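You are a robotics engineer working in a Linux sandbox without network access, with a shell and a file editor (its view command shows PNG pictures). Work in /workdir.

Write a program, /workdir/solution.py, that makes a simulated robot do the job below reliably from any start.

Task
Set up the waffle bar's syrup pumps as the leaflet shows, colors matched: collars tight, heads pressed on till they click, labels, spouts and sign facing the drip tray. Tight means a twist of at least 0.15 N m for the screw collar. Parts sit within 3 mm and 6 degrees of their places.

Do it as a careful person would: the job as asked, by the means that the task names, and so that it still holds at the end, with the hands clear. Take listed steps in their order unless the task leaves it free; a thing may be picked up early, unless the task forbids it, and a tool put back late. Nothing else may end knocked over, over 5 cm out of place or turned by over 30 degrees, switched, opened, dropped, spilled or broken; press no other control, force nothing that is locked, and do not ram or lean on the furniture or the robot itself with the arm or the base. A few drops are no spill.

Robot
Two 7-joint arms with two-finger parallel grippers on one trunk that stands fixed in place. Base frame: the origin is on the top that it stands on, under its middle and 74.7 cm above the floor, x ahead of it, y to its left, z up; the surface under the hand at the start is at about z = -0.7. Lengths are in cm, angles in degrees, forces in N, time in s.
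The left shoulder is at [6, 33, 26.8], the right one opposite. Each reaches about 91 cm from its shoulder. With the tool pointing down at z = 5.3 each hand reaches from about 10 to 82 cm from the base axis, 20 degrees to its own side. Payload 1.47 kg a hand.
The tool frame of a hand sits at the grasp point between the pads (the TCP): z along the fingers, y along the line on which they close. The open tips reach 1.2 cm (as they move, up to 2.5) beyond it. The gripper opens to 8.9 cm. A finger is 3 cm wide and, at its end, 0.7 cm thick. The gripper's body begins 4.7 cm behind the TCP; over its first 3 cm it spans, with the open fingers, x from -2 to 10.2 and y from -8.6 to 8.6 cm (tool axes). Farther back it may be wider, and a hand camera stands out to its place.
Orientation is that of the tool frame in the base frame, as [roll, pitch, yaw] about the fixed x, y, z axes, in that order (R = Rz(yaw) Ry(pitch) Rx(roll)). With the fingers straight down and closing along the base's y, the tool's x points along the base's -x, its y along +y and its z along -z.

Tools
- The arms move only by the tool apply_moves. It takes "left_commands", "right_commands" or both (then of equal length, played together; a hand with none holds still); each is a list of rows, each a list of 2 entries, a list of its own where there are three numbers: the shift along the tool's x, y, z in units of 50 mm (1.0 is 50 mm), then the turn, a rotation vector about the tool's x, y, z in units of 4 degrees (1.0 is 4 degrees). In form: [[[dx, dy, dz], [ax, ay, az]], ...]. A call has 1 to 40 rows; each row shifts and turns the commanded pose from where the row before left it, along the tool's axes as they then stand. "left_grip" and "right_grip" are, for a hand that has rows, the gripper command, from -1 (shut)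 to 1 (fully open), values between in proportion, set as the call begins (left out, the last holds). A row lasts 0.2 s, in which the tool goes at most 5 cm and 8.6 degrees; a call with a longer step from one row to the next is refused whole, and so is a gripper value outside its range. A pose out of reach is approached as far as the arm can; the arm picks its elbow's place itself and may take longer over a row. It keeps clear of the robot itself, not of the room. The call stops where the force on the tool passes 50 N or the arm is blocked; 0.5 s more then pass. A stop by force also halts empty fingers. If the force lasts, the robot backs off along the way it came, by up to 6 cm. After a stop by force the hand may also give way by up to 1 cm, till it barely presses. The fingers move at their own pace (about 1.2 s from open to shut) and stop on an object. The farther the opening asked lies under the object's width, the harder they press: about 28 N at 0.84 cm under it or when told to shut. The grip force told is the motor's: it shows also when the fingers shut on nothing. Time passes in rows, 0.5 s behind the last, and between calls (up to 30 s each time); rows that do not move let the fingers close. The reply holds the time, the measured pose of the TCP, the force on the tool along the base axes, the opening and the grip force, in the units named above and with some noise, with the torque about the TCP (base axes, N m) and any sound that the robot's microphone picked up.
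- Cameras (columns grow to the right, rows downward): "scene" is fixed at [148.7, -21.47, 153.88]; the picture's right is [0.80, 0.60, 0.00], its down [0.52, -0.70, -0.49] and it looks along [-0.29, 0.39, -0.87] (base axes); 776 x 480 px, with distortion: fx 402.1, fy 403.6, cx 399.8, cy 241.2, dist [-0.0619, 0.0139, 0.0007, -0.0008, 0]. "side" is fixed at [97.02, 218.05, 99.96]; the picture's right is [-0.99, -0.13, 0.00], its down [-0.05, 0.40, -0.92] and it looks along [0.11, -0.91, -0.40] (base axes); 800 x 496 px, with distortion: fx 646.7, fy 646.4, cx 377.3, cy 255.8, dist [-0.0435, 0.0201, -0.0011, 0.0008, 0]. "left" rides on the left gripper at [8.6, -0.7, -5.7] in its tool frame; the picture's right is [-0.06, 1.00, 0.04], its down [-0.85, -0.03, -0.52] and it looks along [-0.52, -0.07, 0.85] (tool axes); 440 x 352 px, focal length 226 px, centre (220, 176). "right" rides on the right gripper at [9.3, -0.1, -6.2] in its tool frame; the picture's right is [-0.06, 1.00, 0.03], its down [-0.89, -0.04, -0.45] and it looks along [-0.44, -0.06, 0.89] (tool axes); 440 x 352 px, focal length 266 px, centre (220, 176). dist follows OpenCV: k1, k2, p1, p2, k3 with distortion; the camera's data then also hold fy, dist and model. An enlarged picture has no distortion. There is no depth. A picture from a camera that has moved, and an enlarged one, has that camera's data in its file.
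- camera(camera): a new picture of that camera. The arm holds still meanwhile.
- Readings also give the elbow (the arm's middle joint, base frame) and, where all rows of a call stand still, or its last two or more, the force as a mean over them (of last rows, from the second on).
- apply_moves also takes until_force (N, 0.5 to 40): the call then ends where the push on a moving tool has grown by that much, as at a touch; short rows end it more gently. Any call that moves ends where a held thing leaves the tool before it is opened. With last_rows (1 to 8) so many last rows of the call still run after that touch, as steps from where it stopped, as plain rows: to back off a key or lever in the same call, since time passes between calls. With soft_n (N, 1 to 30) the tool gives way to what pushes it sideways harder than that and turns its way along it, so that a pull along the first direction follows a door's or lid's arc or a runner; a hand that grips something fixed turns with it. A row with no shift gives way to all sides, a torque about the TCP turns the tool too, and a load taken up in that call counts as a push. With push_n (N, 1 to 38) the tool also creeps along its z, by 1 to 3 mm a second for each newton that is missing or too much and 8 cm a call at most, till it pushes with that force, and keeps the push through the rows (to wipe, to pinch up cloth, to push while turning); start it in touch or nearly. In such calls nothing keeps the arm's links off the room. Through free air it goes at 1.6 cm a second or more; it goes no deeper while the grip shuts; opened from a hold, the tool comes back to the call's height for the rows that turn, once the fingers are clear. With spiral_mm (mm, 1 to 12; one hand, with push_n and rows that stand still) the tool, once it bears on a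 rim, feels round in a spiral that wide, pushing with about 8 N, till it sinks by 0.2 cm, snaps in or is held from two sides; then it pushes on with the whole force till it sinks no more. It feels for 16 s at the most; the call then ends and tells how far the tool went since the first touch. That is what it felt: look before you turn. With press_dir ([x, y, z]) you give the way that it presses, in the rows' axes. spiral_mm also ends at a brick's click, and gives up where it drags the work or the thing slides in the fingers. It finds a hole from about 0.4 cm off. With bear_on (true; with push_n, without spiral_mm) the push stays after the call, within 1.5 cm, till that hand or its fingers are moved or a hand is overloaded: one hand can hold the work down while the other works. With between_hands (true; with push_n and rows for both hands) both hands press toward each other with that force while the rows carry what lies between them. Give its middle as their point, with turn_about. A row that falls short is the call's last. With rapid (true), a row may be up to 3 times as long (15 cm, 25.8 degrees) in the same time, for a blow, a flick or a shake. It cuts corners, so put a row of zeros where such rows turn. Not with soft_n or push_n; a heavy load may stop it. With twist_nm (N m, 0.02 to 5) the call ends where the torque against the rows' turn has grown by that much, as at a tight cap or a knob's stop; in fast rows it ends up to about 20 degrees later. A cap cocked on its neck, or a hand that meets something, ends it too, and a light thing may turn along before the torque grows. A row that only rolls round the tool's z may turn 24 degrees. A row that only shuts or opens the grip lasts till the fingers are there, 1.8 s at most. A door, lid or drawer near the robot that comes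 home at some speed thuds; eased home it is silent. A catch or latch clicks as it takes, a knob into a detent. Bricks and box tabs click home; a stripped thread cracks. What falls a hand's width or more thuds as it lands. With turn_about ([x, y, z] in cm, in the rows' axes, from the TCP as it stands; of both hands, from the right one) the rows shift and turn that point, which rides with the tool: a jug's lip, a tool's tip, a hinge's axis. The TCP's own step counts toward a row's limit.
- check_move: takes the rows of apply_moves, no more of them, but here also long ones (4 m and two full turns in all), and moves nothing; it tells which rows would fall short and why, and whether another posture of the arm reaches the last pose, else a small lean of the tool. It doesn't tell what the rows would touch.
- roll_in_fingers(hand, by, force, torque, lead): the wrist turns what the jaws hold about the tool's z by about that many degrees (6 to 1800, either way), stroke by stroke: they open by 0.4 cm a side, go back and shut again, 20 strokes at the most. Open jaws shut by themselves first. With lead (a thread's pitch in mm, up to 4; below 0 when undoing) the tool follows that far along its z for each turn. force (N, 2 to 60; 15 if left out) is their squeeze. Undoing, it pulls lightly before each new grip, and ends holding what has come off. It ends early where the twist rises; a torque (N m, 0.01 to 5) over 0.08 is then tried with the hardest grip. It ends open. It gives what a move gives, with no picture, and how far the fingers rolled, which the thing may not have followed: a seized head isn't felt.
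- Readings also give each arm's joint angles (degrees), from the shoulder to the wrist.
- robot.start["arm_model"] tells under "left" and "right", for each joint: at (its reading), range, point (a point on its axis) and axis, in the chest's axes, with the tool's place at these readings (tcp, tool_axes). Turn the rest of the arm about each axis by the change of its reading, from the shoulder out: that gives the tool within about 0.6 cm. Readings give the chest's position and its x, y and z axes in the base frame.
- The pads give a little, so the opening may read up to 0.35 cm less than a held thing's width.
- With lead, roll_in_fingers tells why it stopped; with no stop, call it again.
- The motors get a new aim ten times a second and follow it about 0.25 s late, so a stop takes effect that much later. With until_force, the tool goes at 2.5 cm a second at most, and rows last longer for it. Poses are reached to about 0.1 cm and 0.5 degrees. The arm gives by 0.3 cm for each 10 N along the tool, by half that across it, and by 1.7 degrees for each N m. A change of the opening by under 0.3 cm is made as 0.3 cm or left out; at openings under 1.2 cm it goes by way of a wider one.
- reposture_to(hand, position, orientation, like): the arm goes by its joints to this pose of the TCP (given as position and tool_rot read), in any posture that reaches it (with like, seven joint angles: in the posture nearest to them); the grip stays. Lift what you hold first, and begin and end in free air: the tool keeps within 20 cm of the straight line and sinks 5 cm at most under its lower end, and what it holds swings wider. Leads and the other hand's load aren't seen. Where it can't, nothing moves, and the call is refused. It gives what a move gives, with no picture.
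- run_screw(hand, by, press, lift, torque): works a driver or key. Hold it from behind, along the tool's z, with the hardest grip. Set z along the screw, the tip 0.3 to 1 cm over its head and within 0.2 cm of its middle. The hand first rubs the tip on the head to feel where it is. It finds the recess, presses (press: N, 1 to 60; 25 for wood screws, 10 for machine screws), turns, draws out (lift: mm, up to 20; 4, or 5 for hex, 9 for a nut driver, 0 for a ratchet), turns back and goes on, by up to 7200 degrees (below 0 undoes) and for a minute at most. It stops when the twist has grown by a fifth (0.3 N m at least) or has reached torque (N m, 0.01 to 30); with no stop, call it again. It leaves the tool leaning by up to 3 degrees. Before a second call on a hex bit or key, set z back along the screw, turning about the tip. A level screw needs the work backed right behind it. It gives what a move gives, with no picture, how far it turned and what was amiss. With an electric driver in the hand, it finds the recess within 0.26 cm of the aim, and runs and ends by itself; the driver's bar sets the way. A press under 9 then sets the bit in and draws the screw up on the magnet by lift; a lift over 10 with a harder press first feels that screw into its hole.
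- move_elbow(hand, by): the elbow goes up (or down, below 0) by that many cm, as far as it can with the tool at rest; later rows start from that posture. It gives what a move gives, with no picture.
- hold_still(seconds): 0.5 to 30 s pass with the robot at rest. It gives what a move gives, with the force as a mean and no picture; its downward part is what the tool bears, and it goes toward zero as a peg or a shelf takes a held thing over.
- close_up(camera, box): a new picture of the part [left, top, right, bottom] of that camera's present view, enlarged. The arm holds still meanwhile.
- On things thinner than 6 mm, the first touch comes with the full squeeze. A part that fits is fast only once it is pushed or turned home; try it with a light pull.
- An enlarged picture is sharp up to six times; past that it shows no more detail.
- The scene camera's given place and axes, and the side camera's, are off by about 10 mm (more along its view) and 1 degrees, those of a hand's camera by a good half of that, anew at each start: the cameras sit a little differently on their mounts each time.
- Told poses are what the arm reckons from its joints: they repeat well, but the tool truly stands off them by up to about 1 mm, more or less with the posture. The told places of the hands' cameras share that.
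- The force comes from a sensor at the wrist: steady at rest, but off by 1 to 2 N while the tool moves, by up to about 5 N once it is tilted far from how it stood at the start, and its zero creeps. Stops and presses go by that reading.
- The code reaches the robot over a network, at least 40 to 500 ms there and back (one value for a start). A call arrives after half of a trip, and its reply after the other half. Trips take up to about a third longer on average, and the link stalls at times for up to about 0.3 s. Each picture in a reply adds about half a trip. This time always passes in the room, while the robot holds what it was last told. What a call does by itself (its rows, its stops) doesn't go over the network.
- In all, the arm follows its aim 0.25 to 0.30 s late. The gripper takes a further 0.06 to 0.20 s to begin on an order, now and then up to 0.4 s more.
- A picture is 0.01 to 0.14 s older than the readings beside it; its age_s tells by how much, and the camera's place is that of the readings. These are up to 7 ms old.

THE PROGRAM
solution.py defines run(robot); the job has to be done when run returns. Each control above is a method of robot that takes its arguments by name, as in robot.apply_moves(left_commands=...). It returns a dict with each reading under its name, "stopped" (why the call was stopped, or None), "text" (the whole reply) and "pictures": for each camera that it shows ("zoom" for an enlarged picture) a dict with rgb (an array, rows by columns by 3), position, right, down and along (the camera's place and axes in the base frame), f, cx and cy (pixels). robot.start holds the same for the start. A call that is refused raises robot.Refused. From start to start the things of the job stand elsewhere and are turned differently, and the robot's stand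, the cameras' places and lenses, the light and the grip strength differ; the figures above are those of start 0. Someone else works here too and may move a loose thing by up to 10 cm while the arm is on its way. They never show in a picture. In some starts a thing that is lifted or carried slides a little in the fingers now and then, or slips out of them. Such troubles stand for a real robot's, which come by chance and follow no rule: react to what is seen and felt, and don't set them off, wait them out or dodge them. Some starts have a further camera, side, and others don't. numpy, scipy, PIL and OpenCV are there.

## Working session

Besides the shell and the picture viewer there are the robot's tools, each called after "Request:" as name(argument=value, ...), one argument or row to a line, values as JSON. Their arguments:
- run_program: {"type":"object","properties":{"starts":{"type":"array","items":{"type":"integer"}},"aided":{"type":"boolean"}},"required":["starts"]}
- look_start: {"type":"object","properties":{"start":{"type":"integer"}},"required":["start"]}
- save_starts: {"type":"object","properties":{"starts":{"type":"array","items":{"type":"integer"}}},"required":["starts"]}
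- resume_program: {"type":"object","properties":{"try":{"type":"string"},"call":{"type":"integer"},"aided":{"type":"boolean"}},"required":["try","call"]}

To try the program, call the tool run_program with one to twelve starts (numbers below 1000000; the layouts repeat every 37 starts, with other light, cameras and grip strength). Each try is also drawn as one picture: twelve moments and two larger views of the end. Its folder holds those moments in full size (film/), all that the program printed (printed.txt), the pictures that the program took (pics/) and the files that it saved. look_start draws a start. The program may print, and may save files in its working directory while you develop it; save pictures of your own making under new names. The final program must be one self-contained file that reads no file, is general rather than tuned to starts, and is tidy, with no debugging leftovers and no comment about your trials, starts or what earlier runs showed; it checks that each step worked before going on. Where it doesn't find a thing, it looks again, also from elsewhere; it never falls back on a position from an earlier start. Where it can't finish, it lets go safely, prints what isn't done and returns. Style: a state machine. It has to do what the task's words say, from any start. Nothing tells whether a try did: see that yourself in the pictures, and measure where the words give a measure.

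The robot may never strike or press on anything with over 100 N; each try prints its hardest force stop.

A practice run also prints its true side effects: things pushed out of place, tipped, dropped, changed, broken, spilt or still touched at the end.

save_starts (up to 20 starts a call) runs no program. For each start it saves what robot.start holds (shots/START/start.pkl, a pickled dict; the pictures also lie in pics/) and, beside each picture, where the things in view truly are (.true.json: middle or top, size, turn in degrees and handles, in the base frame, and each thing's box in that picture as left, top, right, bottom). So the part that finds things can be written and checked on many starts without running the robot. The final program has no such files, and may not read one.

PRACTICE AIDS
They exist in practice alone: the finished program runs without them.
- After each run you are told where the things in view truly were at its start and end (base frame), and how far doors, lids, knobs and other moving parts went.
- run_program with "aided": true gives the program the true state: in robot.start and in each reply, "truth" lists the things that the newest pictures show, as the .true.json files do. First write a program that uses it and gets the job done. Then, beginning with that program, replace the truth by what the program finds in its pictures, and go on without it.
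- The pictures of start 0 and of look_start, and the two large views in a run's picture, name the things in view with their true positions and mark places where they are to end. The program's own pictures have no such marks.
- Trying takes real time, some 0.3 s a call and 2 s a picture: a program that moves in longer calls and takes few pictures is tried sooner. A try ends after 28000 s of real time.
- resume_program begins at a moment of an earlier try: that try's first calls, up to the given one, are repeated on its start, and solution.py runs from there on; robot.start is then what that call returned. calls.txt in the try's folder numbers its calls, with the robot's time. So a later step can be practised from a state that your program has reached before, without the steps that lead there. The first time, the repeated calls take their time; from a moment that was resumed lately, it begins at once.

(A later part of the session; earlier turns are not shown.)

```bash
cd /workdir && cat src/p6_move.py src/p7_plan.py
```

```text
# ------------------------------------------------------------------ moving

OPEN, CRUISE = 8.9, 11.5
PICTURE = np.array([440, 352])
STILL = [[0, 0, 0], [0, 0, 0]]
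RISES = (0, 4, 9, 15, 22)


class Obstacles:
    """The table, the board and the things to keep clear of."""

    def __init__(self, board, things):
        self.board, self.things = board, things
        self.cloud = np.vstack([carry(thing.pose, thing.shape.skin) for thing in things])
        self.tree = cKDTree(self.cloud)

    def room(self, shape, pose, most=2.0):
        """How far a shape stays from the things."""
        corners = carry(pose, shape.corners)
        near = self.cloud[((self.cloud > corners.min(0) - most) & (self.cloud < corners.max(0) + most)).all(1)]
        return shape.distance(carry(inverse(pose), near)).min(initial=most)

    def headroom(self, shape, pose):
        """How far a shape stays from the board and the table."""
        return over_floor(self.board, carry(pose, shape.corners)).min()

    def link_room(self, spines):
        """How far arms stay from everything; each is given by a chain of points along its links."""
        beads = np.stack([spines[:, k] * (1 - share) + spines[:, k + 1] * share
                          for k in range(3) for share in (0.25, 0.5, 0.75, 1)][1:])
        apart = np.minimum(self.tree.query(beads, distance_upper_bound=15)[0], beads[..., 2] - self.board[2, 3])
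        return apart.min(0) - LINK_RADIUS


def why_stopped(reply):
    return reply.get("stopped") or next((key for key in reply if "out of reach" in key), None)


class Arm:
    """One arm with its gripper and camera; both arms share the readings."""

    def __init__(self, robot, side, readings):
        self.robot, self.side, self.readings = robot, side, readings
        self.chain = Chain(readings["arm_model"][side], readings["chest position"], readings["chest axes"])
        self.shoulder, self.aim = self.chain.points[0], self.pose
        self.outward = np.sign(self.shoulder[1])
        picture = readings["pictures"][side]
        self.mount = inverse(self.pose) @ frame(picture["position"], picture["right"], picture["along"])
        self.focus, self.lens = picture["f"], Lens()
        self.held, self.hold, self.imprint, self.held_width, self.heard = None, None, None, 0.0, ""

    def reading(self, name):
        return np.array(self.readings[f"{self.side}_{name}"])

    @property
    def pose(self):
        T = shift(*self.reading("position"))
        T[:3, :3] = Rotation.from_euler("xyz", self.reading("tool_rot"), degrees=True).as_matrix()
        return T

    @property
    def width(self):
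        return float(self.reading("gripper_width"))

    def body(self):
        """The links and the gripper, as things."""
        spine = self.chain.forward(self.reading("joint angles")[None])[1][0, SPINE]
        links = Shape([("vague", rod(a, b, LINK_RADIUS)) for a, b in zip(spine, spine[1:])], [spine], grain=2.5)
        return [Thing("links", links, np.eye(4)), Thing("hand", hand(self.width), self.pose)]

    def call(self, control, aim=None, **arguments):
        """Calls the robot, keeping its readings, its commanded pose and its sounds; what is held has to stay held."""
        reply = getattr(self.robot, control)(**arguments)
        self.readings.update(reply)
        self.aim = self.pose if aim is None or why_stopped(reply) else aim
        self.heard += str(reply.get("heard") or "")
        if self.held:
            self.held.pose = self.pose @ self.hold
            if "left the tool" in str(why_stopped(reply)) or self.width < max(self.held_width - 1.1, self.held_width * 0.4):
                self.held = None
                raise Trouble("the part slipped out of the fingers")
        return reply

    def rows(self, rows, aim=None, **options):
        return why_stopped(self.call("apply_moves", aim, **{f"{self.side}_commands": rows}, **options))

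    def line(self, goal, step=2.0, **options):
        """Moves straight to a pose in rows of about this step; gives why it was stopped, if it was."""
        length, swing = gap(self.aim, goal)
        poses = [blend(self.aim, goal, share) for share in np.linspace(0, 1, int(max(length / step, swing / 6)) + 2)]
        for first in range(0, len(poses) - 1, 40):
            leg = poses[first:first + 41]
            rows = [[list((inverse(a) @ b)[:3, 3] / 5), list(turn_between(a, b) / 4)] for a, b in zip(leg, leg[1:])]
            stopped = self.rows(rows, leg[-1], **options)
            if stopped:
                return stopped
        return None

    def swing(self, goal, joints):
        """Moves to a pose by the joints; gives why it was stopped, if it was."""
        return why_stopped(self.call("reposture_to", goal, hand=self.side, position=list(goal[:3, 3]), like=list(joints),
                                     orientation=list(Rotation.from_matrix(goal[:3, :3]).as_euler("xyz", degrees=True))))

    def grip(self, width):
        self.rows([STILL], self.aim, **{f"{self.side}_grip": float(np.clip(2 * width / OPEN - 1, -1, 1))})

    def bear_down(self, most):
        """Pushes down harder and harder, giving way sideways, until something clicks or the push is this hard."""
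        rest = self.reading("force")
        for _ in range(int(6 + most / 3)):
            force = self.reading("force") - rest
            if "snap" in self.heard or force[2] > most or self.line(shift(*0.025 * force[:2], -0.2) @ self.aim):
                break
        self.line(self.pose)

    def bodies(self, pose):
        return [(hand(self.width), pose)] + ([(self.held.shape, pose @ self.hold)] if self.held else [])

    def room(self, obstacles, pose):
        """How far the gripper and what it holds would stay from the things."""
        return min(obstacles.room(*body) for body in self.bodies(pose))

    def height(self, obstacles, pose):
        """How far the gripper and what it holds would stay over the board."""
        return min(carry(at, shape.corners)[:, 2].min() for shape, at in self.bodies(pose)) - obstacles.board[2, 3]

    def can_swing(self, obstacles, start, end):
        """Whether the joints can go straight from one posture to another, high over all that may lie about."""
        poses, points, _ = self.chain.forward(np.linspace(start, end, int(np.abs((end - start) * [3, 3, 2, 3, 2, 2, 1]).max() / 10) + 2))
        return (obstacles.link_room(points[:, SPINE]).min() > 0
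                and all(self.height(obstacles, pose) > CRUISE - 1.2 for pose in poses)
                and all(self.room(obstacles, pose) > 1.2 for pose in poses))

    def route(self, goal, obstacles, level):
        """The lowest way to a pose from some level up: the poses and postures to swing through between rising and sinking."""
        ends = [shift(z=max(CRUISE - self.height(obstacles, pose), 0) + rise) @ pose for pose in (self.aim, goal) for rise in RISES]
        bends = [shift(x, y * self.outward, 36) @ turn(spin * Z) @ DOWN for x, y in ((48, 30), (54, 5)) for spin in (180, 90, -90)]
        poses, count = ends + bends, len(RISES)
        joints, reached, _ = self.chain.solve(poses)
        joints[:count, 6] += 360 * np.round((self.reading("joint angles")[6] - joints[:count, 6]) / 360)
        if not reached[0]:
            joints[0], reached[0] = self.reading("joint angles"), True
        usable = [k for k, pose in enumerate(poses) if reached[k] and self.room(obstacles, pose) > 1.2]
        pairs = sorted(((a, b) for a in usable for b in usable if a < count <= b < 2 * count and a + b - count >= level),
                       key=lambda pair: pair[0] ** 2 + (pair[1] - count) ** 2)
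        free = functools.lru_cache(maxsize=None)(lambda a, b: self.can_swing(obstacles, joints[a], joints[b]))
        for way in pairs + [(a, bend, b) for a, b in pairs for bend in usable if bend >= 2 * count]:
            if all(map(free, way, way[1:])):
                return [(poses[k], joints[k]) for k in way]
        raise NoWay(f"the {self.side} arm has no free way")

    def travel(self, goal, obstacles):
        """Goes to a pose: straight up, over by the joints, and gently down."""
        for level in (0, 2, 3, 4, 6):
            (top, _), *swings = self.route(goal, obstacles, level)
            stopped = gap(top, self.aim)[0] > 0.3 and self.line(top)
            try:
                for pose, joints in swings:
                    stopped = stopped or self.swing(pose, joints)
            except self.robot.Refused:
                continue
            stopped = stopped or gap(goal, self.aim)[0] > 0.01 and self.line(goal, 0.5, until_force=10)
            if stopped:
                raise Trouble(f"the {self.side} arm did not get there: {stopped}")
            return
        raise NoWay(f"the {self.side} arm has no free way")

    def facing(self, eye):
        """The tool's pose that puts the camera at this pose."""
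        return eye @ inverse(self.mount)

    def shoot(self, points=None):
        """A view from the hand's camera, enlarged on these points."""
        low, high = np.zeros(2), PICTURE
        if points is not None:
            seen = carry(inverse(self.pose @ self.mount @ self.lens.offset), points)
            pixels = np.clip(PICTURE / 2 + self.focus * seen[:, :2] / np.maximum(seen[:, 2:], 1), 0, PICTURE)
            half = PICTURE / 2 * max(np.max(np.ptp(pixels, axis=0) / PICTURE), 0.25)
            middle = np.clip((pixels.min(0) + pixels.max(0)) / 2, half, PICTURE - half)
            low, high = middle - half, middle + half
        picture = self.call("close_up", self.aim, camera=self.side, box=[round(float(v), 2) for v in (*low, *high)])["pictures"]["zoom"]
        return View(picture, self.lens, self.mount, self.width)


# ------------------------------------------------------------------ planning

class Grasp:
    """A way to hold a part: the tool's pose in the part's frame, the width between the pads, and how poor a hold it is."""

    def __init__(self, pose, width, cost):
        self.pose, self.width, self.cost = pose, width, cost


def pinches(tips, width, tilt=0, cost=0.0, spins=(0, 180), about=np.eye(4)):
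    """Grasps that close along y with the fingertips at a point, come from above tilted toward x, and are spun about z."""
    tool = shift(*tips) @ turn(tilt * Y) @ DOWN @ shift(z=-reach_of_tips(width))
    return [Grasp(turn(spin * Z) @ about @ tool @ turn(flip * Z), width, cost) for spin in spins for flip in (0, 180)]


def tilted_pinches(middle, width, depths, tilts, spins, about=np.eye(4)):
    """Pinches round a point at several tilts and depths; the deep ones along the part's axis are the best."""
    return [grasp for tilt in tilts for k, depth in enumerate(depths)
            for grasp in pinches(middle - depth * turn(tilt * Y)[:3, 2], width, tilt,
                                 min(abs(tilt), 180 - abs(tilt)) / 15 + 0.7 * k, spins, about)]


def shaft_pinches(start, width, tilts, depths, cost):
    """Pinches on a shaft from some height up; those in which the camera would see it end on are poor."""
    return [Grasp(grasp.pose, width, cost + 0.8 * k + 1.5 * (grasp.pose[2, 0] > 0.5))
            for tilt in tilts for k, depth in enumerate(depths if tilt else [0])
            for grasp in pinches((-depth, 0, start + 1.35 * np.sin(np.radians(tilt))), width, tilt, spins=ALL_ROUND)]


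ALL_ROUND = range(0, 360, 15)
ACROSS = turn(90 * Z)
GRASPS = {
    "tray": [g for x in (0, 1, -1, 2, -2, 3.5, -3.5) for g in pinches((x, 2.56, 0.95), 0.29, cost=abs(x))],
    "grate": [g for x in (0, 1, -1, 2, -2, 3, -3, 4.5, -4.5) for g in pinches((x, 0, 0.7), 5.4, cost=abs(x) / 2, spins=[0])],
    "crock": tilted_pinches(5.4 * Z, 5.4, (1.0, 0.3), (0, 15, 30, 45, 60), (0, 90, 180, 270)),
    "barrel": shaft_pinches(7.25, 1.4, (0, 20, 35, 45, 55, 65, 75), (0.6, 0.35, 0.1), 0.0)
              + shaft_pinches(8.95, 0.73, (0, 50, 70), (0.7, 0.35), 3.0),
    "collar": tilted_pinches(0.8 * Z, 3.73, (0.45, 0.2), (0, 20, 45, 70), ALL_ROUND)
              + [g for x in (0.5, 0.9) for g in pinches((x, 0, 0.35), 3.73, cost=2 * x, spins=ALL_ROUND)],
    "head": tilted_pinches(1.95 * Z, 2.78, (1.0, 0.5), (0, 20, -20, 45, -45, 70), [0], ACROSS)
            + [g for side in (20, -20) for g in pinches(0.95 * Z, 2.78, cost=1.5, spins=[90 + side])]
            + [g for x in (0.7, -0.7) for g in pinches((x, 0, 0.95), 2.78, cost=2, spins=(70, 90, 110))],
    "sign": tilted_pinches(8.5 * Z, 0.8, (1.8, 0.8), (0, 20, 45), (0, 180))
            + tilted_pinches(7.5 * Z, 5.6, (-0.3, -0.8, -1.1), (45, 60), (0, 180), ACROSS),
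}
PASSES = {
    "tray": [g for x in (5, -5, 7, -7) for g in pinches((x, 0, 0.4), 5.4, cost=abs(x), spins=[0]) + pinches((x, 0, 1.2), 5.4, 180, abs(x), [0])],
    "grate": [g for x in (3, -3, 6, -6) for g in pinches((x, 0, 0.4), 5.4, cost=abs(x), spins=[0]) + pinches((x, 0, 1.1), 5.4, 180, abs(x), [0])],
    "crock": tilted_pinches(1.8 * Z, 5.4, (1.0, 0.3), (90, 120, 150, 180), (0, 90, 180, 270)),
    "barrel": tilted_pinches(4.6 * Z, 1.6, (0.5, 0.2), (90, 110, 135), ALL_ROUND)
              + [g for z, width in ((3.8, 1.6), (3.0, 1.6), (9.2, 1.4), (10.7, 0.73), (0.9, 0.6))
                 for g in tilted_pinches(z * Z, width, (0.45, 0.12), [82], ALL_ROUND)],
    "collar": tilted_pinches(0.8 * Z, 3.73, (0.4, 0.1), (90, 110, 135, 160, 180), ALL_ROUND),
    "head": tilted_pinches(0.6 * Z, 1.85, (0.5, 0.1), (160, 180), ALL_ROUND)
            + tilted_pinches(-0.2 * Z, 1.85, (0.6, 0.3), (90, 115, 140), ALL_ROUND),
}
MEETING = shift(48, 0, 40)


def strain(arm, poses, obstacles):
    """How awkward these tool poses are for an arm: endless where it can't take them."""
    joints, reached, spines = arm.chain.solve(poses)
    room = obstacles.link_room(spines)
    lean = angle(np.array(poses)[:, :3, 2], -Z)
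    cost = ((lean / 45) ** 2 + 2 * ramp(np.abs(joints[:, 6]), 140, 170) + 2 * ramp(joints[:, 3], 55, 36)
            + 2 * ramp(joints[:, 3], 160, 175) + 3 * ramp(room, 4, 0) + 2 * ramp(np.abs(joints[:, 4]), 70, 140))
    return np.where(reached & (room > 0) & (np.abs(joints[:, 6]) < 168) & (np.abs(joints[:, 5]) > 12), cost, np.inf)


def strain_up_to(rise, arm, poses, obstacles):
    """The worse strain of these poses and of those so far over them."""
    return strain(arm, poses + [shift(z=rise) @ pose for pose in poses], obstacles).reshape(2, -1).max(0)


def squeeze(obstacles, pose, width, way):
    """How tight a fit it is all along the way to open round something of this width, and how wide to open."""
    best = (np.inf, width + 1)
    if obstacles.headroom(hand(width), pose) > 0.15:
        for play, cost in ((2.2, 0.0), (1.4, 0.4), (0.7, 1.5)):
            if cost < best[0] and obstacles.headroom(hand(width + play), pose) > 0.1:
                room = min([obstacles.room(hand(width), pose)] + [obstacles.room(hand(width + play), step @ pose) for step in way])
                best = min(best, (cost + 3 * ramp(room, 0.6, 0.0) if room > 0 else np.inf, width + play))
    return best


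def back_along(pose):
    return [shift(*-distance * pose[:3, 2]) for distance in (0, 1.5, 3.5)]


def plan_place(arm, hold, width, place, obstacles):
    """The cost, the part's spin and the opening of the best way to set a held part at its place."""
    fitting, best = place.fitting, NOTHING
    tools = [place.seat @ shift(z=fitting.drop) @ turn(spin * Z) @ inverse(hold) for spin in fitting.spins]
    if angle(tools[0][:3, 2], -Z) < 88:
        costs = strain_up_to(fitting.entry + 6, arm, tools, obstacles)
        for i in np.argsort(costs):
            if costs[i] < best[0]:
                tight, opening = squeeze(obstacles, tools[i], width, back_along(tools[i]))
                best = cheaper(best, (costs[i] + tight, fitting.spins[i], opening))
    return best


def plan_meeting(giver, taker, hold, width, place, obstacles):
    """The cost, the part's pose and the taker's grasp of a way to hand a part over so that it can be set at its place."""
    givers = Obstacles(np.eye(4), [Thing("hand", hand(width + play, whole), inverse(hold)) for play, whole in ((0, False), (1.2, True))])
    takes = (take for take in sorted(GRASPS[place.name], key=lambda grasp: grasp.cost)
             if angle(take.pose[:3, 2], hold[2, :3]) > 80
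             and all(givers.room(hand(take.width + play), take.pose) > 0.2 for play in (0, 1.4)))
    turns = [turn(yaw * Z) @ frame((0, 0, 0), X, taker.outward * Y) @ turn((spin + 7) * Z) for yaw in (-25, 0, 25) for spin in range(0, 360, 30)]
    for take in itertools.islice(takes, 4):
        rest = take.cost + plan_place(taker, inverse(take.pose), take.width, place, obstacles)[0]
        if rest < np.inf:
            poses = [MEETING @ each @ inverse(frame(take.pose[:3, 3], hold[1, :3] + 0.1 * hold[0, :3], hold[2, :3] - take.pose[:3, 2])) for each in turns]
            costs = (strain(giver, [pose @ inverse(hold) for pose in poses], obstacles)
                     + strain(taker, [pose @ take.pose for pose in poses], obstacles))
            if costs.min() < np.inf:
                return rest + costs.min() / 10, poses[costs.argmin()], take
    return NOTHING


def plan_pick(arm, part, grasps, obstacles, failed, then):
    """The cost, the grasp and the opening of the best way to pick up a part, unlike the tool poses that failed.

    then(arm, grasp) tells what the rest costs.
    """
    grasps = [grasp for grasp in grasps if angle((part.pose @ grasp.pose)[:3, 2], -Z) < 66
              and obstacles.headroom(hand(grasp.width), part.pose @ grasp.pose) > 0.15]
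    tools, picks, best = [part.pose @ grasp.pose for grasp in grasps], [], NOTHING
    if not grasps:
        return best
    costs = strain_up_to(CRUISE, arm, tools, obstacles)
    costs += [grasp.cost + abs(angle(tool[:3, 1], Z) - 90) / 15 for grasp, tool in zip(grasps, tools)]
    costs += [3 * sum(gap(tool, miss)[0] < 1 and abs(tool[:3, 1] @ miss[:3, 1]) > 0.9 for miss in failed) for tool in tools]
    for i in np.argsort(costs)[:np.isfinite(costs).sum()]:
        if len(picks) < 24:
            tight, opening = squeeze(obstacles, tools[i], grasps[i].width, back_along(tools[i]) + [shift(z=2), shift(z=5)])
            picks += [(costs[i] + tight, grasps[i], opening)] * bool(tight < np.inf)
    for cost, grasp, opening in sorted(picks, key=lambda pick: pick[0]):
        if cost < best[0]:
            best = cheaper(best, (cost + then(arm, grasp), grasp, opening))
    return best


def eye_at(target, bearing, height, distance):
    """A camera that looks at a target along a bearing, from so many degrees above it."""
    return shift(*target) @ turn(bearing * Z) @ turn((height - 90) * Y) @ frame(distance * Z, Y, -Z)


def plan_looks(arm, points, distance, obstacles, screens, earlier, front):
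    """Tool poses from which the camera sees these points past the screens, and from another side than in the earlier views."""
    target = (points.min(0) + points.max(0)) / 2
    eyes = [eye_at(target, bearing, height, distance + more)
            for bearing in range(0, 360, 20) for height in (42, 54, 66, 80) for more in (0, 3, 9)]
    tools = [arm.facing(eye) for eye in eyes]
    places = np.array(eyes)[:, :3, 3] - target
    costs = 0.5 * strain(arm, tools, obstacles) + np.linalg.norm(places, axis=1) / 7 + 1.5 * ramp(angle(places, Z), 45, 10)
    costs += [gap(arm.aim, tool)[1] / 150 for tool in tools]
    costs += sum(5 * ramp(angle(places, view.pose[:3, 3] - target), 65, 0) for view in earlier)
    if front is not None:
        costs += angle(places, front) / 12
    best = [(np.inf, None)] * 4
    for i in np.argsort(costs):
        if costs[i] < best[-1][0] and arm.height(obstacles, tools[i]) > CRUISE and arm.room(obstacles, tools[i]) > 1.9:
            hidden = 1 - in_sight(points, eyes[i][:3, 3], screens, 0.0).mean()
            best = sorted(best + [(costs[i] + 6 * hidden, tools[i])], key=lambda way: way[0])[:-1]
    return [tool for _, tool in best if tool is not None]
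```

```bash
cd /workdir && sed -n 1,330p src/p8_job.py
```

```text
# ------------------------------------------------------------------ the workplace

class Fitting:
    """How a part goes home.

    Its seat is so high over the board. It may touch from the entry above that, is in once it is no higher than snug,
    may be let drop by a little, and may be turned by any of the spins.
    """

    def __init__(self, height, entry, snug, drop=0.0, spins=(0,)):
        self.height, self.entry, self.snug, self.drop, self.spins = height, entry, snug, drop, spins


FITTINGS = {"tray": Fitting(0.7, 0.7, 0.42, drop=0.3, spins=(0, 180)),
            "grate": Fitting(1.9, 0.6, 0.52, drop=0.45, spins=(0, 180)),
            "crock": Fitting(1.2, 2.6, 0.7),
            "barrel": Fitting(3.6, 6.6, 0.7, spins=ALL_ROUND),
            "collar": Fitting(9.3, 4.5, 1.0, spins=ALL_ROUND),
            "head": Fitting(12.35, 1.45, 1.15),
            "sign": Fitting(1.8, 2.0, 0.6)}
STOCK = [("sign", None, 1), ("grate", None, 1), ("tray", None, 1),
         *((name, colour, 1) for name in ("head", "crock") for colour in COLOURS), ("collar", None, 3), ("barrel", None, 3)]
TABLE = np.array([(18, -66), (82, 70)])
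SURVEY = [(38, 46, 42, -8, 80), (48, 22, 32, -90, 60), (70, 6, 30, 180, 55), (60, 14, 42, 180, 85),
          (58, 42, 42, 180, 80), (46, 42, 42, 180, 80), (40, -2, 32, 0, 72), (38, 22, 42, 8, 80)]
SURE, LIKELY, POSSIBLE = 0.8, 0.62, 0.3
TRIES, TWIST = 7, 0.25


class Place:
    """Where in the caddy one part has to end, and the place that it sits on."""

    def __init__(self, name, caddy, spot, colour=None, base=None):
        self.name, self.caddy, self.base, self.fitting = name, caddy, base, FITTINGS[name]
        self.title, self.colour = f"{colour} pump's {name}" if colour else name, None if KINDS[name].paint else colour
        self.spot = shift(*spot, self.fitting.height)
        self.part, self.secured, self.done, self.tries, self.failed = None, False, False, 0, []

    @property
    def seat(self):
        seat = self.caddy.pose @ self.spot
        if self.base and self.base.done:
            seat[:2, 3] = carry(self.base.part.pose, self.base.part.shape.corners[:, 2].max() * Z)[:2]
        return seat

    def misfit(self):
        """How far the part is off this place: sideways, up or down, and turned."""
        shape, pose, seat = self.part.shape, self.part.pose, self.seat
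        turned = angle(pose[:3, 2], Z)
        if self.fitting.spins is not ALL_ROUND:
            turned = min(gap(seat @ turn(spin * Z), pose)[1] for spin in self.fitting.spins)
        return (np.linalg.norm((carry(pose, shape.middle * Z) - carry(seat, shape.middle * Z))[:2]),
                np.abs(carry(pose, shape.corners) - carry(seat, shape.corners))[:, 2].max(), turned)

    def holds(self):
        """Whether the part sits here as it should."""
        return bool(np.all(np.array(self.misfit()) < (0.45, 0.35, 4.0 if self.name == "head" else 5.5)))

    def bears(self):
        """Whether a collar or a head is on its pump, if not yet home."""
        aside = np.linalg.norm((self.part.pose - self.seat)[:2, 3])
        return (self.name in ("collar", "head") and aside < 0.7 and angle(self.part.pose[:3, 2], Z) < 12
                and abs((self.part.pose - self.seat)[2, 3]) < self.fitting.snug)


def surroundings(thing, margin):
    """Points that enclose a thing with a margin."""
    corners = carry(thing.pose, thing.shape.corners)
    return np.vstack([corners + margin * way for way in (X, -X, Y, -Y)])


def sprinkle(thing):
    """A few points all over a thing."""
    return carry(thing.pose, thing.shape.skin[::len(thing.shape.skin) // 50])


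class Workplace:
    """The arms and what is known to stand on the table, with the means to get about and to look."""

    def __init__(self, robot):
        readings = dict(robot.start)
        self.robot, self.arms = robot, [Arm(robot, side, readings) for side in ("right", "left")]
        self.arm, self.board, self.caddy = self.arms[0], shift(42, 0, 0) @ turn(90 * Z), None
        self.things, self.ghosts, self.places, self.views = [], [], [], []

    def other(self, arm):
        return self.arms[arm is self.arms[0]]

    def besides(self, *left_out, arms=True):
        """The known things but for these, the arms' pedestals, and the other arm."""
        return ([thing for thing in self.things if thing not in left_out] + (self.other(self.arm).body() if arms else [])
                + [Thing("pedestal", PEDESTAL, shift(*arm.shoulder)) for arm in self.arms])

    def obstacles(self, *left_out, arms=True):
        return Obstacles(self.board, self.besides(self.arm.held, *left_out, arms=arms))

    def travel(self, *poses):
        """Goes to the first of these poses that there is a way to."""
        for pose in poses:
            with contextlib.suppress(NoWay):
                return self.arm.travel(pose, self.obstacles())
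        raise NoWay(f"the {self.arm.side} arm has no free way")

    def park(self):
        rests = [shift(36, 58 * self.arm.outward, z) @ turn(spin * Z) @ DOWN for z in (30, 40) for spin in (-90, 90)]
        if min(gap(self.arm.aim, rest)[0] for rest in rests) > 3:
            self.travel(*sorted(rests, key=lambda rest: sum(gap(self.arm.aim, rest))))

    def use(self, arm):
        """Goes on with this arm, with the other one out of its way."""
        self.arm = self.other(arm)
        self.park()
        self.arm = arm

    def nearer(self, point):
        return self.arms[int(point[1] > -4 * self.arm.outward)]

    def look(self, points, framed, distance, earlier=(), front=None, subject=None):
        """A view of some points from a new side, enlarged to what is framed."""
        if not self.arm.held and self.arm.width < OPEN - 0.5:
            self.arm.line(shift(z=max(CRUISE - self.arm.height(self.obstacles(), self.arm.aim), 0)) @ self.arm.aim)
            self.arm.grip(OPEN)
        self.travel(*plan_looks(self.arm, points, distance, self.obstacles(), self.besides(subject, self.arm.held), earlier, front))
        return self.arm.shoot(framed)

    def look_at(self, thing, earlier, front=None):
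        return self.look(sprinkle(thing), surroundings(thing, 4), 19 + 0.6 * thing.shape.radius, earlier, front, thing)

    def look_round(self, spot):
        """Three wide views of the table round a spot."""
        views = []
        while len(views) < 3:
            views.append(self.look(box((-8, 0, 8), (-8, 0, 8), [self.board[2, 3] + 2]) + [*spot, 0], None, 27, views))
        return views

    def tour(self, offset):
        """Views of the whole table, from both hands."""
        views = []
        for arm in self.arms:
            self.use(arm)
            for x, y, z, bearing, height in SURVEY:
                with contextlib.suppress(NoWay):
                    self.travel(arm.facing(eye_at((x, (y + offset) * arm.outward, z), (bearing + 2 * offset) * arm.outward, height, 0)))
                    if arm.width < OPEN - 0.5:
                        arm.grip(OPEN)
                    views.append(arm.shoot())
        return views

    def calibrate(self, views):
        """Finds the caddy, and sets the cameras' places right by it and their colours by the board."""
        lenses, best = [arm.lens for arm in self.arms], NOTHING
        for lens in lenses:
            lens.reset()
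        for _, pose in distinct(search("caddy", None, views, [], self.board, TABLE))[:4]:
            for lens in lenses:
                lens.reset()
            for reach in (3, 1.5, 1, 0.5):
                pose, share = fit(CADDY, pose, views, reach=reach, slack=(3, 3, 2, 0.01, 0.01, 5), lenses=lenses)
            best = cheaper(best, (1 - share, pose, [lens.offset for lens in lenses]))
        if best[0] > 0.58:
            raise Trouble("the caddy was not found")
        self.board, self.caddy = best[1], Thing("caddy", CADDY, best[1])
        self.things = [self.caddy, Thing("holders", HOLDERS, self.board)]
        wood = carry(self.board, box(range(-37, 43, 2), range(-27, 5, 2), [0]))
        for lens, offset in zip(lenses, best[2]):
            lens.offset = offset
            colours = np.vstack([view.colours(wood[view.shows(wood, self.things)]) for view in views if view.lens is lens])
            lens.cast = np.float32(np.median(colours, 0) - np.log([225, 200, 150]))

    def lacking(self):
        """The sorts of parts of which some are not known, and how many."""
        known = [(thing.name, thing.colour) for thing in self.things]
        return [(name, colour, count - known.count((name, colour))) for name, colour, count in STOCK
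                if known.count((name, colour)) < count]

    def note(self, name, colour, count, views, area, guesses=(), least=POSSIBLE):
        """Adds the likeliest things of a sort in these views to the known ones."""
        found = [(score * 0.6 ** sum(np.linalg.norm(ghost.middle - thing.middle) < 2.5 for ghost in self.ghosts if ghost.name == name), thing)
                 for score, pose in search(name, colour, views, self.things, self.board, area, guesses)
                 for thing in [Thing(name, KINDS[name].shape, pose, colour, score < SURE)]]
        for score, thing in sorted(found, key=lambda each: -each[0]):
            alike = [known for known in self.things if known.name == name]
            if count and score > least and outside(alike, sprinkle(thing), 0.3).mean() > 0.75:
                self.things.append(thing)
                count -= 1

    def note_lacking(self, views, area):
        """Adds the parts that are lacking, as far as these views show them in their holders or in the area."""
        racks = {"barrel": [self.board @ shift(*tube) @ shift(z=0.3) for tube in TUBES], "sign": [self.board @ shift(*STAND)]}
        for least in (SURE, SURE, POSSIBLE):
            for name, colour, count in self.lacking():
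                self.note(name, colour, count, views, area, racks.get(name, ()), least)

    def refine(self, part, views):
        """Fits a part to these views; one that nearly stands upright does so, and a round one keeps its spin."""
        others, corners = self.besides(part), part.shape.corners
        slips = (0, -1, 1, -2, 2) if part.name == "grate" else [0]
        fits = [fit(part.shape, part.pose @ shift(slip), views, others, 0.4) for slip in slips]
        pose = fits[np.argmax([share - 0.005 * abs(slip) for slip, (_, share) in zip(slips, fits)])][0]
        upright = frame((0, 0, 0), pose[:3, 0], Z)
        upright = placed(upright, carry(pose, part.shape.middle) - carry(upright, part.shape.middle))
        if part.shape.stray(pose, upright) < 0.14 + part.shape.radius / 120:
            pose, _ = fit(part.shape, upright, views, others, 0.3, (1, 1, 1, 0.01, 0.01, 15))
            lift = over_floor(self.board, carry(pose, corners)).min()
            pose = shift(z=-lift * (abs(lift) < 0.3)) @ pose
        part.pose = frame(pose[:3, 3], part.pose[:3, 0], pose[:3, 2]) if FITTINGS[part.name].spins is ALL_ROUND else pose

    def examine(self, part, least):
        """Looks closely at a part from several sides; one that isn't there is forgotten."""
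        self.use(self.nearer(part.middle))
        for _ in range(2):
            self.views = views = []
            while len(views) < 3:
                views.append(self.look_at(part, views))
            spot, reach = part.middle, part.shape.radius + 1
            score, pose = search(part.name, part.colour, views, self.besides(part), self.board,
                                 [spot[:2] - reach, spot[:2] + reach], [part.pose])[0]
            if score < least:
                break
            part.pose, part.doubtful = pose, False
            if np.linalg.norm(part.middle - spot) < 2.5:
                self.refine(part, views)
                return True
        self.things.remove(part)
        self.ghosts.append(part)
        return False

    def follow_caddy(self, views, area=None):
        """Keeps track of the caddy, which may slide, and of what sits in it."""
        caddy, others = self.caddy, self.besides(self.caddy)
        if sum(len(view.outline(CADDY, caddy.pose, others)) for view in views) < 60:
            return
        poses = [caddy.pose] if area is None else [pose for _, pose in distinct(search("caddy", None, views, others, self.board, area, [caddy.pose]))[:4]]
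        pose, share = max((fit(CADDY, shift(z=self.board[2, 3] - pose[2, 3]) @ pose, views, others, 0.8, (1, 1, 0.001, 0.01, 0.01, 3))
                           for pose in poses), key=lambda each: each[1])
        if share < 0.25:
            raise Trouble("the caddy is not where it was")
        if np.any(np.array(gap(pose, caddy.pose)) > (0.18, 0.8)):
            move = pose @ inverse(caddy.pose)
            for thing in [caddy] + [place.part for place in self.places if place.done]:
                thing.pose = move @ thing.pose

    def review_hold(self):
        """Looks whether the part has slid in the fingers, and allows for that."""
        arm, part = self.arm, self.arm.held
        slide = arm.imprint.slide(arm.shoot(surroundings(part, 1.5)), reach_of_tips(arm.width))
        if slide is not None:
            arm.hold = slide @ arm.hold
            part.pose = arm.pose @ arm.hold
        return slide is not None


# ------------------------------------------------------------------ the job

class Job(Workplace):
    """The state machine: each state is a method that gives the next one."""

    def __init__(self, robot):
        super().__init__(robot)
        self.place, self.grasp, self.opening, self.aside, self.lie, self.goal = None, None, OPEN, False, None, None
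        self.setbacks = self.tours = self.inspections = 0

    def run(self):
        state = self.survey
        while state:
            try:
                state = state()
            except (Trouble, self.robot.Refused, ValueError, LookupError) as trouble:
                print(f"{self.place.title if self.place else 'survey'}: {trouble}")
                self.setbacks += 1
                if self.place:
                    self.place.tries += 1
                state = None if state == self.finish else self.finish if self.setbacks > 45 else self.recover
        missing = [place.title for place in self.places if not place.done] if self.places else ["everything"]
        print(f"Not done: {', '.join(missing)}." if missing else "The syrup pumps are set up.")

    def next_tour(self):
        self.tours += 1
        return self.tour((9, 0, 5, -6)[self.tours % 4])

    def survey(self):
        """Finds the caddy, the leaflet behind it and the parts."""
        views = self.next_tour()
        self.calibrate(views)
        behind = [self.board @ shift(x, y, -0.8) @ turn(spin * Z) for x in range(-10, 11, 4) for y in (17, 20, 23, 26) for spin in (-6, 0, 6)]
        self.note("leaflet", None, 1, views, None, behind)
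        self.note("sign", None, 1, views, None, [self.board @ shift(*STAND)])
        self.note_lacking(views, TABLE)
        return self.read_labels

    def read_labels(self):
        """Reads which colour belongs in which pocket, and lists the places in the leaflet's order."""
        caddy, views, lead = self.caddy, [], 0.0
        patches = [box(x + np.linspace(-2.6, 2.6, 12), [-4.02], (2.1, 2.5, 2.9)) for x in POCKETS]
        points = carry(caddy.pose, np.vstack(patches))
        while lead < 0.2:
            if len(views) > 3:
                raise Trouble("the caddy's labels can't be read")
            views.append(self.look(points, points, 24, views, -caddy.pose[:3, 1]))
            shares = [{colour: wears(colour, caddy.pose, patch, views, self.besides(caddy)) or 0 for colour in COLOURS} for patch in patches]
            *_, (second, _), (first, order) = sorted((sum(share[colour] for share, colour in zip(shares, order)), order)
                                                     for order in itertools.permutations(COLOURS))
            lead = first - second
        tray = Place("tray", caddy, RECESS)
        self.places, row = [tray, Place("grate", caddy, RECESS, None, tray)], [None] * 3
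        for name in ("crock", "barrel", "collar", "head"):
            row = [Place(name, caddy, (x, 0), colour, base) for x, colour, base in zip(POCKETS, order, row)]
            self.places += row
        self.places.append(Place("sign", caddy, SLOT))
        return self.take_stock

    def take_stock(self):
        """Looks closely at the doubtful parts, and for the lacking ones, since they may be in the way."""
        for part in sorted(self.things, key=lambda thing: -thing.middle[1]):
            if part.doubtful and part.name in FITTINGS:
                part.doubtful = False
                self.examine(part, LIKELY)
        return self.seek if self.lacking() and self.tours < 3 else self.choose

    def seek(self):
        """Looks over the whole table again for the lacking parts."""
        self.note_lacking(self.next_tour(), TABLE)
        return self.take_stock

    def choose(self):
        """Takes the next place of the leaflet's present step, and a part for it."""
        waiting = [place for place in self.places if not place.done]
        if not waiting:
```

```bash
cd /workdir && sed -n 331,640p src/p8_job.py
```

```text
            return self.inspect if self.inspections < 2 else self.finish
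        self.place = place = min((each for each in waiting if each.name == waiting[0].name), key=lambda each: each.tries // 3)
        if place.tries > TRIES + 1:
            return self.finish
        taken = [each.part for each in self.places]
        loose = [thing for thing in self.things if (thing.name, thing.colour) == (place.name, place.colour) and thing not in taken]
        place.part = place.part or max(loose, key=lambda thing: thing.middle[2], default=None)
        place.tries += not place.part
        return self.locate if place.part else self.seek

    def locate(self):
        """Sees exactly how the part lies."""
        place, part = self.place, self.place.part
        if not self.examine(part, LIKELY * 0.9 ** place.tries):
            return self.trace
        while part.name in MARKS:
            part.pose, sure = marked_way(part, self.views, self.besides(part))
            if sure:
                break
            if len(self.views) > 5:
                raise Trouble("the part's front can't be seen")
            self.views.append(self.look_at(part, self.views, -part.pose[:3, 1]))
        if place.bears() and not (place.secured and place.holds()):
            return self.tighten if part.name == "collar" else self.aim_spout
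        place.done = place.holds()
        return self.choose if place.done else self.plan

    def trace(self):
        """Looks for a part round where it last was."""
        place, spot = self.place, np.clip(self.place.part.middle[:2], *TABLE)
        place.part, place.secured = None, False
        self.note(place.name, place.colour, 1, self.look_round(spot), np.clip([spot - 16, spot + 16], *TABLE))
        raise Trouble("the part is not where it was")

    def plan(self):
        """Chooses the arm and the grasp: to set the part in, else to lay it aside if it is hemmed in, else to hand it over."""
        place, part = self.place, self.place.part
        if place.fitting.spins is ALL_ROUND:
            part.pose = frame(part.pose[:3, 3], Z + 0.01 * X, part.pose[:3, 2])
        obstacles, bare = self.obstacles(part, arms=False), self.obstacles(*self.things, arms=False)

        def setting(arm, grasp):
            return plan_place(arm, inverse(grasp.pose), grasp.width, place, obstacles)[0]

        def passing(arm, grasp):
            return plan_meeting(arm, self.other(arm), inverse(grasp.pose), grasp.width, place, obstacles)[0]

        def shifting(arm, grasp):
            return np.linalg.norm(grasp.pose[:3, 3] - part.shape.middle) / 3

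        def purposes():
            yield setting
            hemmed_in = plan_pick(self.arm, part, GRASPS[part.name], bare, [], setting)[0] < np.inf
            yield from (shifting, passing) if hemmed_in else (passing, shifting)

        for purpose in purposes():
            grasps = GRASPS[part.name] + PASSES.get(part.name, []) * (purpose is not setting)
            for arm in (self.arm, self.other(self.arm)):
                cost, self.grasp, self.opening = plan_pick(arm, part, grasps, obstacles, place.failed, purpose)
                if cost < np.inf:
                    self.use(arm)
                    self.aside = purpose is shifting
                    return self.pick
        self.opening = OPEN
        raise Trouble("there is no way to grasp the part")

    def pick(self):
        """Makes sure that the part is still there, grasps it and lifts it."""
        arm, part, grasp = self.arm, self.place.part, self.grasp
        hover = grasp.pose @ shift(z=min(carry(inverse(grasp.pose), part.shape.corners)[:, 2].min(), 0) - 4)
        arm.grip(max(self.opening, 5))
        self.place.failed.append(part.pose @ grasp.pose)
        self.travel(part.pose @ hover)
        view, others = arm.shoot(surroundings(part, 2)), self.besides(part)
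        pose, share = fit(part.shape, part.pose, [view], others, 0.6, (0.5, 0.5, 0.03, 0.5, 0.5, 3))
        _, before = fit(part.shape, part.pose, self.views, others, 0.2)
        if share < (0.3 if part.name == "collar" else 0.6) * 0.85 ** self.place.tries * before or gap(pose, part.pose)[0] > 0.5:
            self.place.failed.pop()
            raise Trouble("the part is not where it was")
        if view.lens is self.views[0].lens:
            self.refine(part, self.views + [view])
        else:
            part.pose = pose
        self.lie, self.place.secured = part.pose, False
        self.seize(hover)
        self.place.failed.pop()
        if arm.line(shift(z=3.5) @ arm.aim, 0.5, until_force=20):
            arm.line(shift(z=-gap(arm.pose, self.lie @ grasp.pose)[0]) @ arm.aim, 0.5, until_force=20)
            self.let_go()
            raise Trouble("the part is caught")
        return self.put_down if self.aside else self.carry_over

    def seize(self, hover):
        """Moves in on the part from a pose beside it and shuts the fingers on it."""
        arm, part, grasp = self.arm, self.place.part, self.grasp
        goal = part.pose @ grasp.pose
        arm.grip(self.opening)
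        arm.line(part.pose @ hover)
        if arm.line(goal, 0.3, until_force=5):
            if gap(arm.pose, goal)[0] > 0.3:
                raise Trouble("the fingers met something")
            arm.line(arm.aim @ shift(z=-0.15))
        arm.grip(0)
        if abs(arm.width - grasp.width) > min(0.3, 0.6 * grasp.width):
            raise Trouble("the fingers did not get the part")
        arm.held, arm.held_width = part, arm.width
        arm.hold = shift(*(inverse(arm.pose) @ goal)[:3, 3] * (1, 0, 1)) @ inverse(grasp.pose)
        arm.imprint = Imprint(part.shape, arm.hold, arm.shoot(surroundings(part, 1.5)))

    def carry_over(self):
        """Brings the part over its place and lines it up by the hand's camera."""
        arm, place, self.arm.heard = self.arm, self.place, ""
        for _ in range(4):
            cost, spin, opening = plan_place(arm, arm.hold, arm.held_width, place, self.obstacles())
            if cost == np.inf:
                return self.hand_over
            over = turn(spin * Z) @ shift(z=place.fitting.entry + 1.5)
            self.travel(place.seat @ over @ inverse(arm.hold))
            self.follow_caddy([arm.shoot()])
            if not self.review_hold():
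                break
        self.goal, self.opening = place.seat @ turn(spin * Z), opening
        arm.line(shift(z=place.fitting.entry + 0.7) @ self.goal @ inverse(arm.hold), 0.3, until_force=5)
        return self.insert

    def hand_over(self):
        """Passes the part to the other hand, which takes it so that it can be set in."""
        giver, taker, part = self.arm, self.other(self.arm), self.place.part
        cost, pose, self.grasp = plan_meeting(giver, taker, giver.hold, giver.held_width, self.place, self.obstacles(arms=False))
        if cost == np.inf:
            return self.put_down
        self.travel(pose @ inverse(giver.hold))
        self.review_hold()
        self.arm, self.opening, hover = taker, self.grasp.width + 1.4, self.grasp.pose @ shift(z=-7)
        taker.grip(OPEN)
        self.travel(part.pose @ hover)
        view = taker.shoot(surroundings(part, 2))
        part.pose, share = fit(part.shape, part.pose, [view], self.besides(part), 0.6, (0.2, 0.2, 0.05, 0.3, 0.3, 2), taker.pose)
        giver.rows([STILL], giver.aim)
        self.seize(hover)
        giver.held, self.lie = None, self.place.seat
        giver.grip(giver.width + 1.2)
        giver.line(giver.aim @ shift(z=-8), 1.0)
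        self.use(taker)
        return self.carry_over

    def put_down(self):
        """Lays the held part on a free spot of the board, to be grasped anew."""
        arm, obstacles, shape = self.arm, self.obstacles(), self.arm.held.shape
        tool, self.opening = self.lie @ inverse(arm.hold), arm.held_width + 1.2
        middle = carry(self.lie, shape.middle)
        self.place.tries += 1
        spots = carry(self.board, box(range(-32, 40, 3), range(-22, 3, 3), [middle[2] - self.board[2, 3] + 1 - arm.height(obstacles, tool)]))
        tools = [shift(*spot - middle) @ tool for spot in spots]
        costs = (strain_up_to(CRUISE, arm, tools, obstacles) + np.linalg.norm(spots - middle, axis=1) / 20
                 + 4 * ramp(obstacles.tree.query(spots)[0], 11, 4) + [9 * ramp(arm.room(obstacles, each), 2, 1) for each in tools])
        self.travel(*(shift(z=CRUISE - 1) @ tools[i] for i in np.argsort(costs)[:5]))
        self.set_free()
        return self.choose

    def set_free(self):
        """Lowers the held part until it bears, and lets go."""
        self.arm.line(shift(z=-0.6 - self.arm.height(self.obstacles(), self.arm.aim)) @ self.arm.aim, 0.2, until_force=4)
        self.let_go()

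    def let_go(self):
        """Opens the fingers and draws them back."""
        arm = self.arm
        arm.held = None
        arm.grip(max(self.opening, arm.width + 0.6))
        arm.line(arm.aim @ shift(z=-5), 1.0)

    def above_seat(self):
        return self.arm.held.pose[2, 3] - self.goal[2, 3]

    def insert(self):
        """Lowers the part into its place, feeling for the opening where it lands on the rim."""
        arm, place, snug = self.arm, self.place, self.place.fitting.snug
        arm.line(shift(z=-0.5) @ self.goal @ inverse(arm.hold), 0.12, until_force=4)
        if self.above_seat() > snug:
            felt = arm.rows([STILL] * 4, push_n=10, spiral_mm=4, press_dir=list(-arm.pose[2, :3]))
            if self.above_seat() > snug + 0.4 * ("sank" in str(felt)) and "snap" not in arm.heard:
                raise Trouble("the part does not go in")
        pose = place.part.pose
        if place.name == "head":
            arm.bear_down(16)
            place.secured = "snap" in arm.heard
        self.let_go()
        place.part.pose = placed(self.goal, (*pose[:2, 3], self.goal[2, 3]))
        return self.check if place.secured else {"collar": self.tighten, "head": self.press}.get(place.name, self.check)

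    def over_pump(self, tips, width):
        """The easiest pose with the tool straight down on the part's axis and its fingertips so high over the seat."""
        spot = shift(*self.place.part.pose[:2, 3], self.place.seat[2, 3] + tips + reach_of_tips(width))
        tools = [spot @ turn(spin * Z) @ DOWN for spin in ALL_ROUND]
        return tools[np.argmin(strain(self.arm, tools, self.obstacles()) + [gap(tool, self.arm.aim)[1] / 90 for tool in tools])]

    def tighten(self):
        """Screws the collar down until the twist rises; one that came tight too soon is undone first."""
        arm, place = self.arm, self.place
        tool, self.opening = self.over_pump(0.95, 3.73), 5.5
        arm.grip(self.opening)
        self.travel(shift(z=5) @ tool)
        if arm.line(tool, 0.4, until_force=5):
            raise Trouble("the fingers met something")
        for by in [-360] * place.secured + [540] * 3:
            reply = arm.call("roll_in_fingers", hand=arm.side, by=by, force=15, torque=TWIST if by > 0 else 3 * TWIST, lead=3 * np.sign(by))
            place.secured = by > 0 and "rose to the torque" in str(why_stopped(reply))
            if place.secured:
                break
        self.let_go()
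        if not place.secured:
            raise Trouble("the collar does not come tight")
        return self.check

    def aim_spout(self):
        """Turns a head on its stem until its spout faces the tray."""
        arm, place, part = self.arm, self.place, self.place.part
        if place.misfit()[2] > 3:
            part.pose, self.opening = frame(part.pose[:3, 3], part.pose[:3, 0], Z), 5.0
            grasps = GRASPS["head"][:2]
            self.grasp = grasps[np.argmin(strain(arm, [part.pose @ grasp.pose for grasp in grasps], self.obstacles()))]
            hover = shift(z=5) @ self.grasp.pose
            self.travel(part.pose @ hover)
            self.seize(hover)
            arm.held, part.pose = None, placed(place.seat, part.pose[:3, 3])
            arm.line(part.pose @ inverse(arm.hold), twist_nm=0.3)
            self.let_go()
        return self.press

    def press(self):
        """Presses on the head with the shut fingertips until it clicks."""
        arm, place, self.arm.heard = self.arm, self.place, ""
        tool = self.over_pump(2.1, 0)
        arm.grip(0)
        self.travel(shift(z=3) @ tool)
        if not arm.line(tool, 0.15, until_force=4):
            raise Trouble("the head is not on its stem")
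        arm.bear_down(20 if place.secured else 41)
        arm.line(shift(z=5) @ tool, 1.0)
        place.secured = place.secured or "snap" in arm.heard or place.tries > 2
        if not place.secured:
            raise Trouble("the head does not click")
        return self.check

    def check(self):
        """Looks whether the part sits at its place."""
        place, part, views, wide = self.place, self.place.part, [], []
        while len(views) < 2:
            views.append(self.look_at(part, views, None if views else -self.caddy.pose[:3, 1]))
            wide.append(self.arm.shoot())
        self.follow_caddy(wide)
        others = self.besides(part)
        score, part.pose = search(part.name, part.colour, views, others, self.board, None, [part.pose, placed(part.pose, place.seat[:3, 3])])[0]
        self.refine(part, views)
        marked, sure = marked_way(part, views, others) if part.name in MARKS else (part.pose, True)
        if score < POSSIBLE or not place.holds() or sure and gap(marked, part.pose)[1] > 45:
            raise Trouble("the part does not sit right")
        place.done = True
        return self.choose

    def inspect(self):
        """Looks once more whether all parts still sit at their places."""
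        self.inspections += 1
        points, views = np.vstack([sprinkle(place.part)[::10] for place in self.places]), []
        for side in (-1, 0, 1):
            views.append(self.look(points, points, 28, views, self.caddy.pose[:3, :3] @ (side, -1, 1)))
        self.follow_caddy(views)
        for place in self.places:
            pose, share = fit(place.part.shape, place.part.pose, views, self.besides(place.part), 0.6, (0.2, 0.2, 0.2, 1, 1, 5))
            hidden = place.name in ("tray", "barrel")
            place.done = hidden or share > 0.15 and place.part.shape.stray(pose, place.part.pose) < 0.5
        return self.finish if all(place.done for place in self.places) else self.choose

    def recover(self):
        """Gets clear after a setback."""
        if not self.places:
            return self.survey if self.setbacks < 4 else self.finish
        arm = self.arm
        if not arm.held and arm.room(self.obstacles(), arm.pose) < 1.2:
            self.let_go()
        if self.other(arm).held:
            self.use(self.other(arm))
            return self.put_down
        if not arm.held:
            return self.choose
        spot = self.caddy.middle[:2]
        if self.place.tries % 2 and self.place.tries < TRIES:
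            self.follow_caddy(self.look_round(spot), np.clip([spot - 26, spot + 26], *TABLE))
            return self.carry_over
        return self.put_down

    def finish(self):
        """Lets go of what is held and takes both hands out of the way."""
        for self.arm in (self.arm, self.other(self.arm)):
            if self.arm.held:
                self.set_free()
            self.park()


def run(robot):
    Job(robot).run()
```

```bash
cd /workdir && cat dev/sum.py dev/full.py dev/ed.py dev/v.py mk.sh && ls runs | tail -15 && df -h /workdir | tail -1
```

```text
"""python dev/sum.py 'glob': one compact report per run"""
import sys, glob, re
for d in sorted(glob.glob('/workdir/runs/'+sys.argv[1])):
    try: L=open(d+'/trace.txt').read().splitlines()
    except OSError: continue
    out=[]; place=state=''; t=''
    for i,l in enumerate(L):
        m=re.match(r' *(\d+) == (\w+) \[(.*)\] (\w+) (\d+s)',l)
        if m:
            state,place,t=m[2],m[3].replace(" pump's",""),m[5]
            if state in('seek','hand_over','put_down'): out.append(f'{m[1]} {place}: {state}')
        elif 'TROUBLE' in l: out.append(f'{l.split()[0]} {place}/{state}: {l.split("TROUBLE")[1][:90]}'+(' '+[x for x in L[i+1:i+60] if 'Error' in x][0][:150] if 'EXC' in l and any('Error' in x for x in L[i+1:i+60]) else ''))
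        elif 'SLID' in l: out.append(f'{l.split()[0]} {place}: {l.split("hold")[1][:130]}')
        elif 'REFUSED' in l: out.append(f'{l.split()[0]} {place}/{state}: REFUSED {l[-70:]}')
        elif 'spiral_mm' in l: out.append(f'{l.split()[0]} {place}: spiral')
        elif re.search('leant|thud|left the tool|crack|50 N|blocked',l): out.append(f'{l.split()[0]} {place}/{state}: {l[l.rfind("{"):][:150]}')
    try: P=open(d+'/printed.txt').read().strip().splitlines()[-2:]
    except OSError: P=[f'... at {place}/{state} {t}']
    print('#',d.split('/')[-1],*P); 
    for o in out[:int(sys.argv[2]) if len(sys.argv)>2 else 25]: print('   ',o)
"""src + dev wrapper, importable offline."""
import glob, sys
sys.path.insert(0,'/workdir')
_src = '\n'.join(open(f).read() for f in sorted(glob.glob('/workdir/src/p*.py'))) + '\nRESUME=None\n' + open('/workdir/dev/wrap.py').read()
open('/workdir/tmp/full.py','w').write(_src)
exec(compile(_src, '/workdir/tmp/full.py', 'exec'))
Dev.out = None; _log = log
def log(*a):
    if Dev.out: _log(*a)
from dev.mont import montage
def draw(view, things, others=(), scale=2, colour=(0,255,0)):
    im = cv2.resize(view.rgb, None, fx=scale, fy=scale, interpolation=cv2.INTER_CUBIC)
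    for t in things:
        w = view.outline(t.shape, t.pose, [o for o in others if o is not t])
        for p in view.project(carry(t.pose, t.shape.points[w]))[0] * scale - 0.5:
            cv2.circle(im, tuple((p * 16).astype(int)), 12, colour, -1, cv2.LINE_AA, 4)
    return im
def load(run, n):
    """job as it was at the last state change at or before call n, and the calls."""
    folder = '/workdir/runs/' + run
    calls = {c[0]: c for c in records(folder + '/calls.pkl')}
    st = [s for s in records(folder + '/states.pkl') if s['n'] <= n][-1]
    readings = {}
    for k in sorted(calls):
        if k <= st['n'] and isinstance(calls[k][3], dict): readings.update(calls[k][3])
    job, st = restore(folder, n, None, readings)
    return job, calls, st
def pics(job, calls, a, b):
    return [view_of(calls[k], job.arms[calls[k][2]['camera'] == 'left']) for k in sorted(calls) if a <= k <= b and calls[k][1] == 'close_up']
def edit(p, *pairs):
    p='/workdir/'+p; s=open(p).read()
    for a,b in zip(pairs[::2],pairs[1::2]):
        assert s.count(a)==1,(p,s.count(a),a)
        s=s.replace(a,b)
    open(p,'w').write(s)
def method(p, name, new):
    """replace a def (any indent) by name"""
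    import re
    p='/workdir/'+p; s=open(p).read()
    ms=list(re.finditer(r'^( *)def %s\('%name,s,re.M)); assert len(ms)==1,(name,len(ms))
    m=ms[0]; e=re.compile(r'\n+(?= {0,%d}\S)|\n*\Z'%len(m[1])).search(s,m.end())
    open(p,'w').write(s[:m.start()]+new.strip('\n')+s[e.start():])
"""python -m dev.v RUN a b [n] [scale] [raw]: pictures of calls a..b with the things as known at call n (default b)."""
from dev.full import *
run, a, b = sys.argv[1], int(sys.argv[2]), int(sys.argv[3])
n = int(sys.argv[4]) if len(sys.argv) > 4 else b
sc = float(sys.argv[5]) if len(sys.argv) > 5 else 1
job, calls, st = load(run, n); V = pics(job, calls, a, b)
T = [] if len(sys.argv) > 6 else job.things
montage([draw(v, T, T) for v in V], min(len(V), int(4 / sc)), 'tmp/m.png', [v.n for v in V], sc / 2)
#!/bin/bash
# mk.sh final | dev ['("run",call[,"state"])'] [extra.py]
cd /workdir
if [ "$1" = final ]; then cat src/p*.py > solution.py
else (cat src/p*.py; echo; echo "RESUME = ${2:-None}"; cat dev/wrap.py $3) > solution.py; fi
python -m py_compile solution.py && wc -l solution.py
023_start120
024_start115
025_start118
026_start149
026_start150
026_start151
026_start156
026_start158
026_start162
026_start165
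026_start166
026_start167
026_start175
026_start176
026_start182
/dev/vda        252G  4.3G   77G   6% /
```

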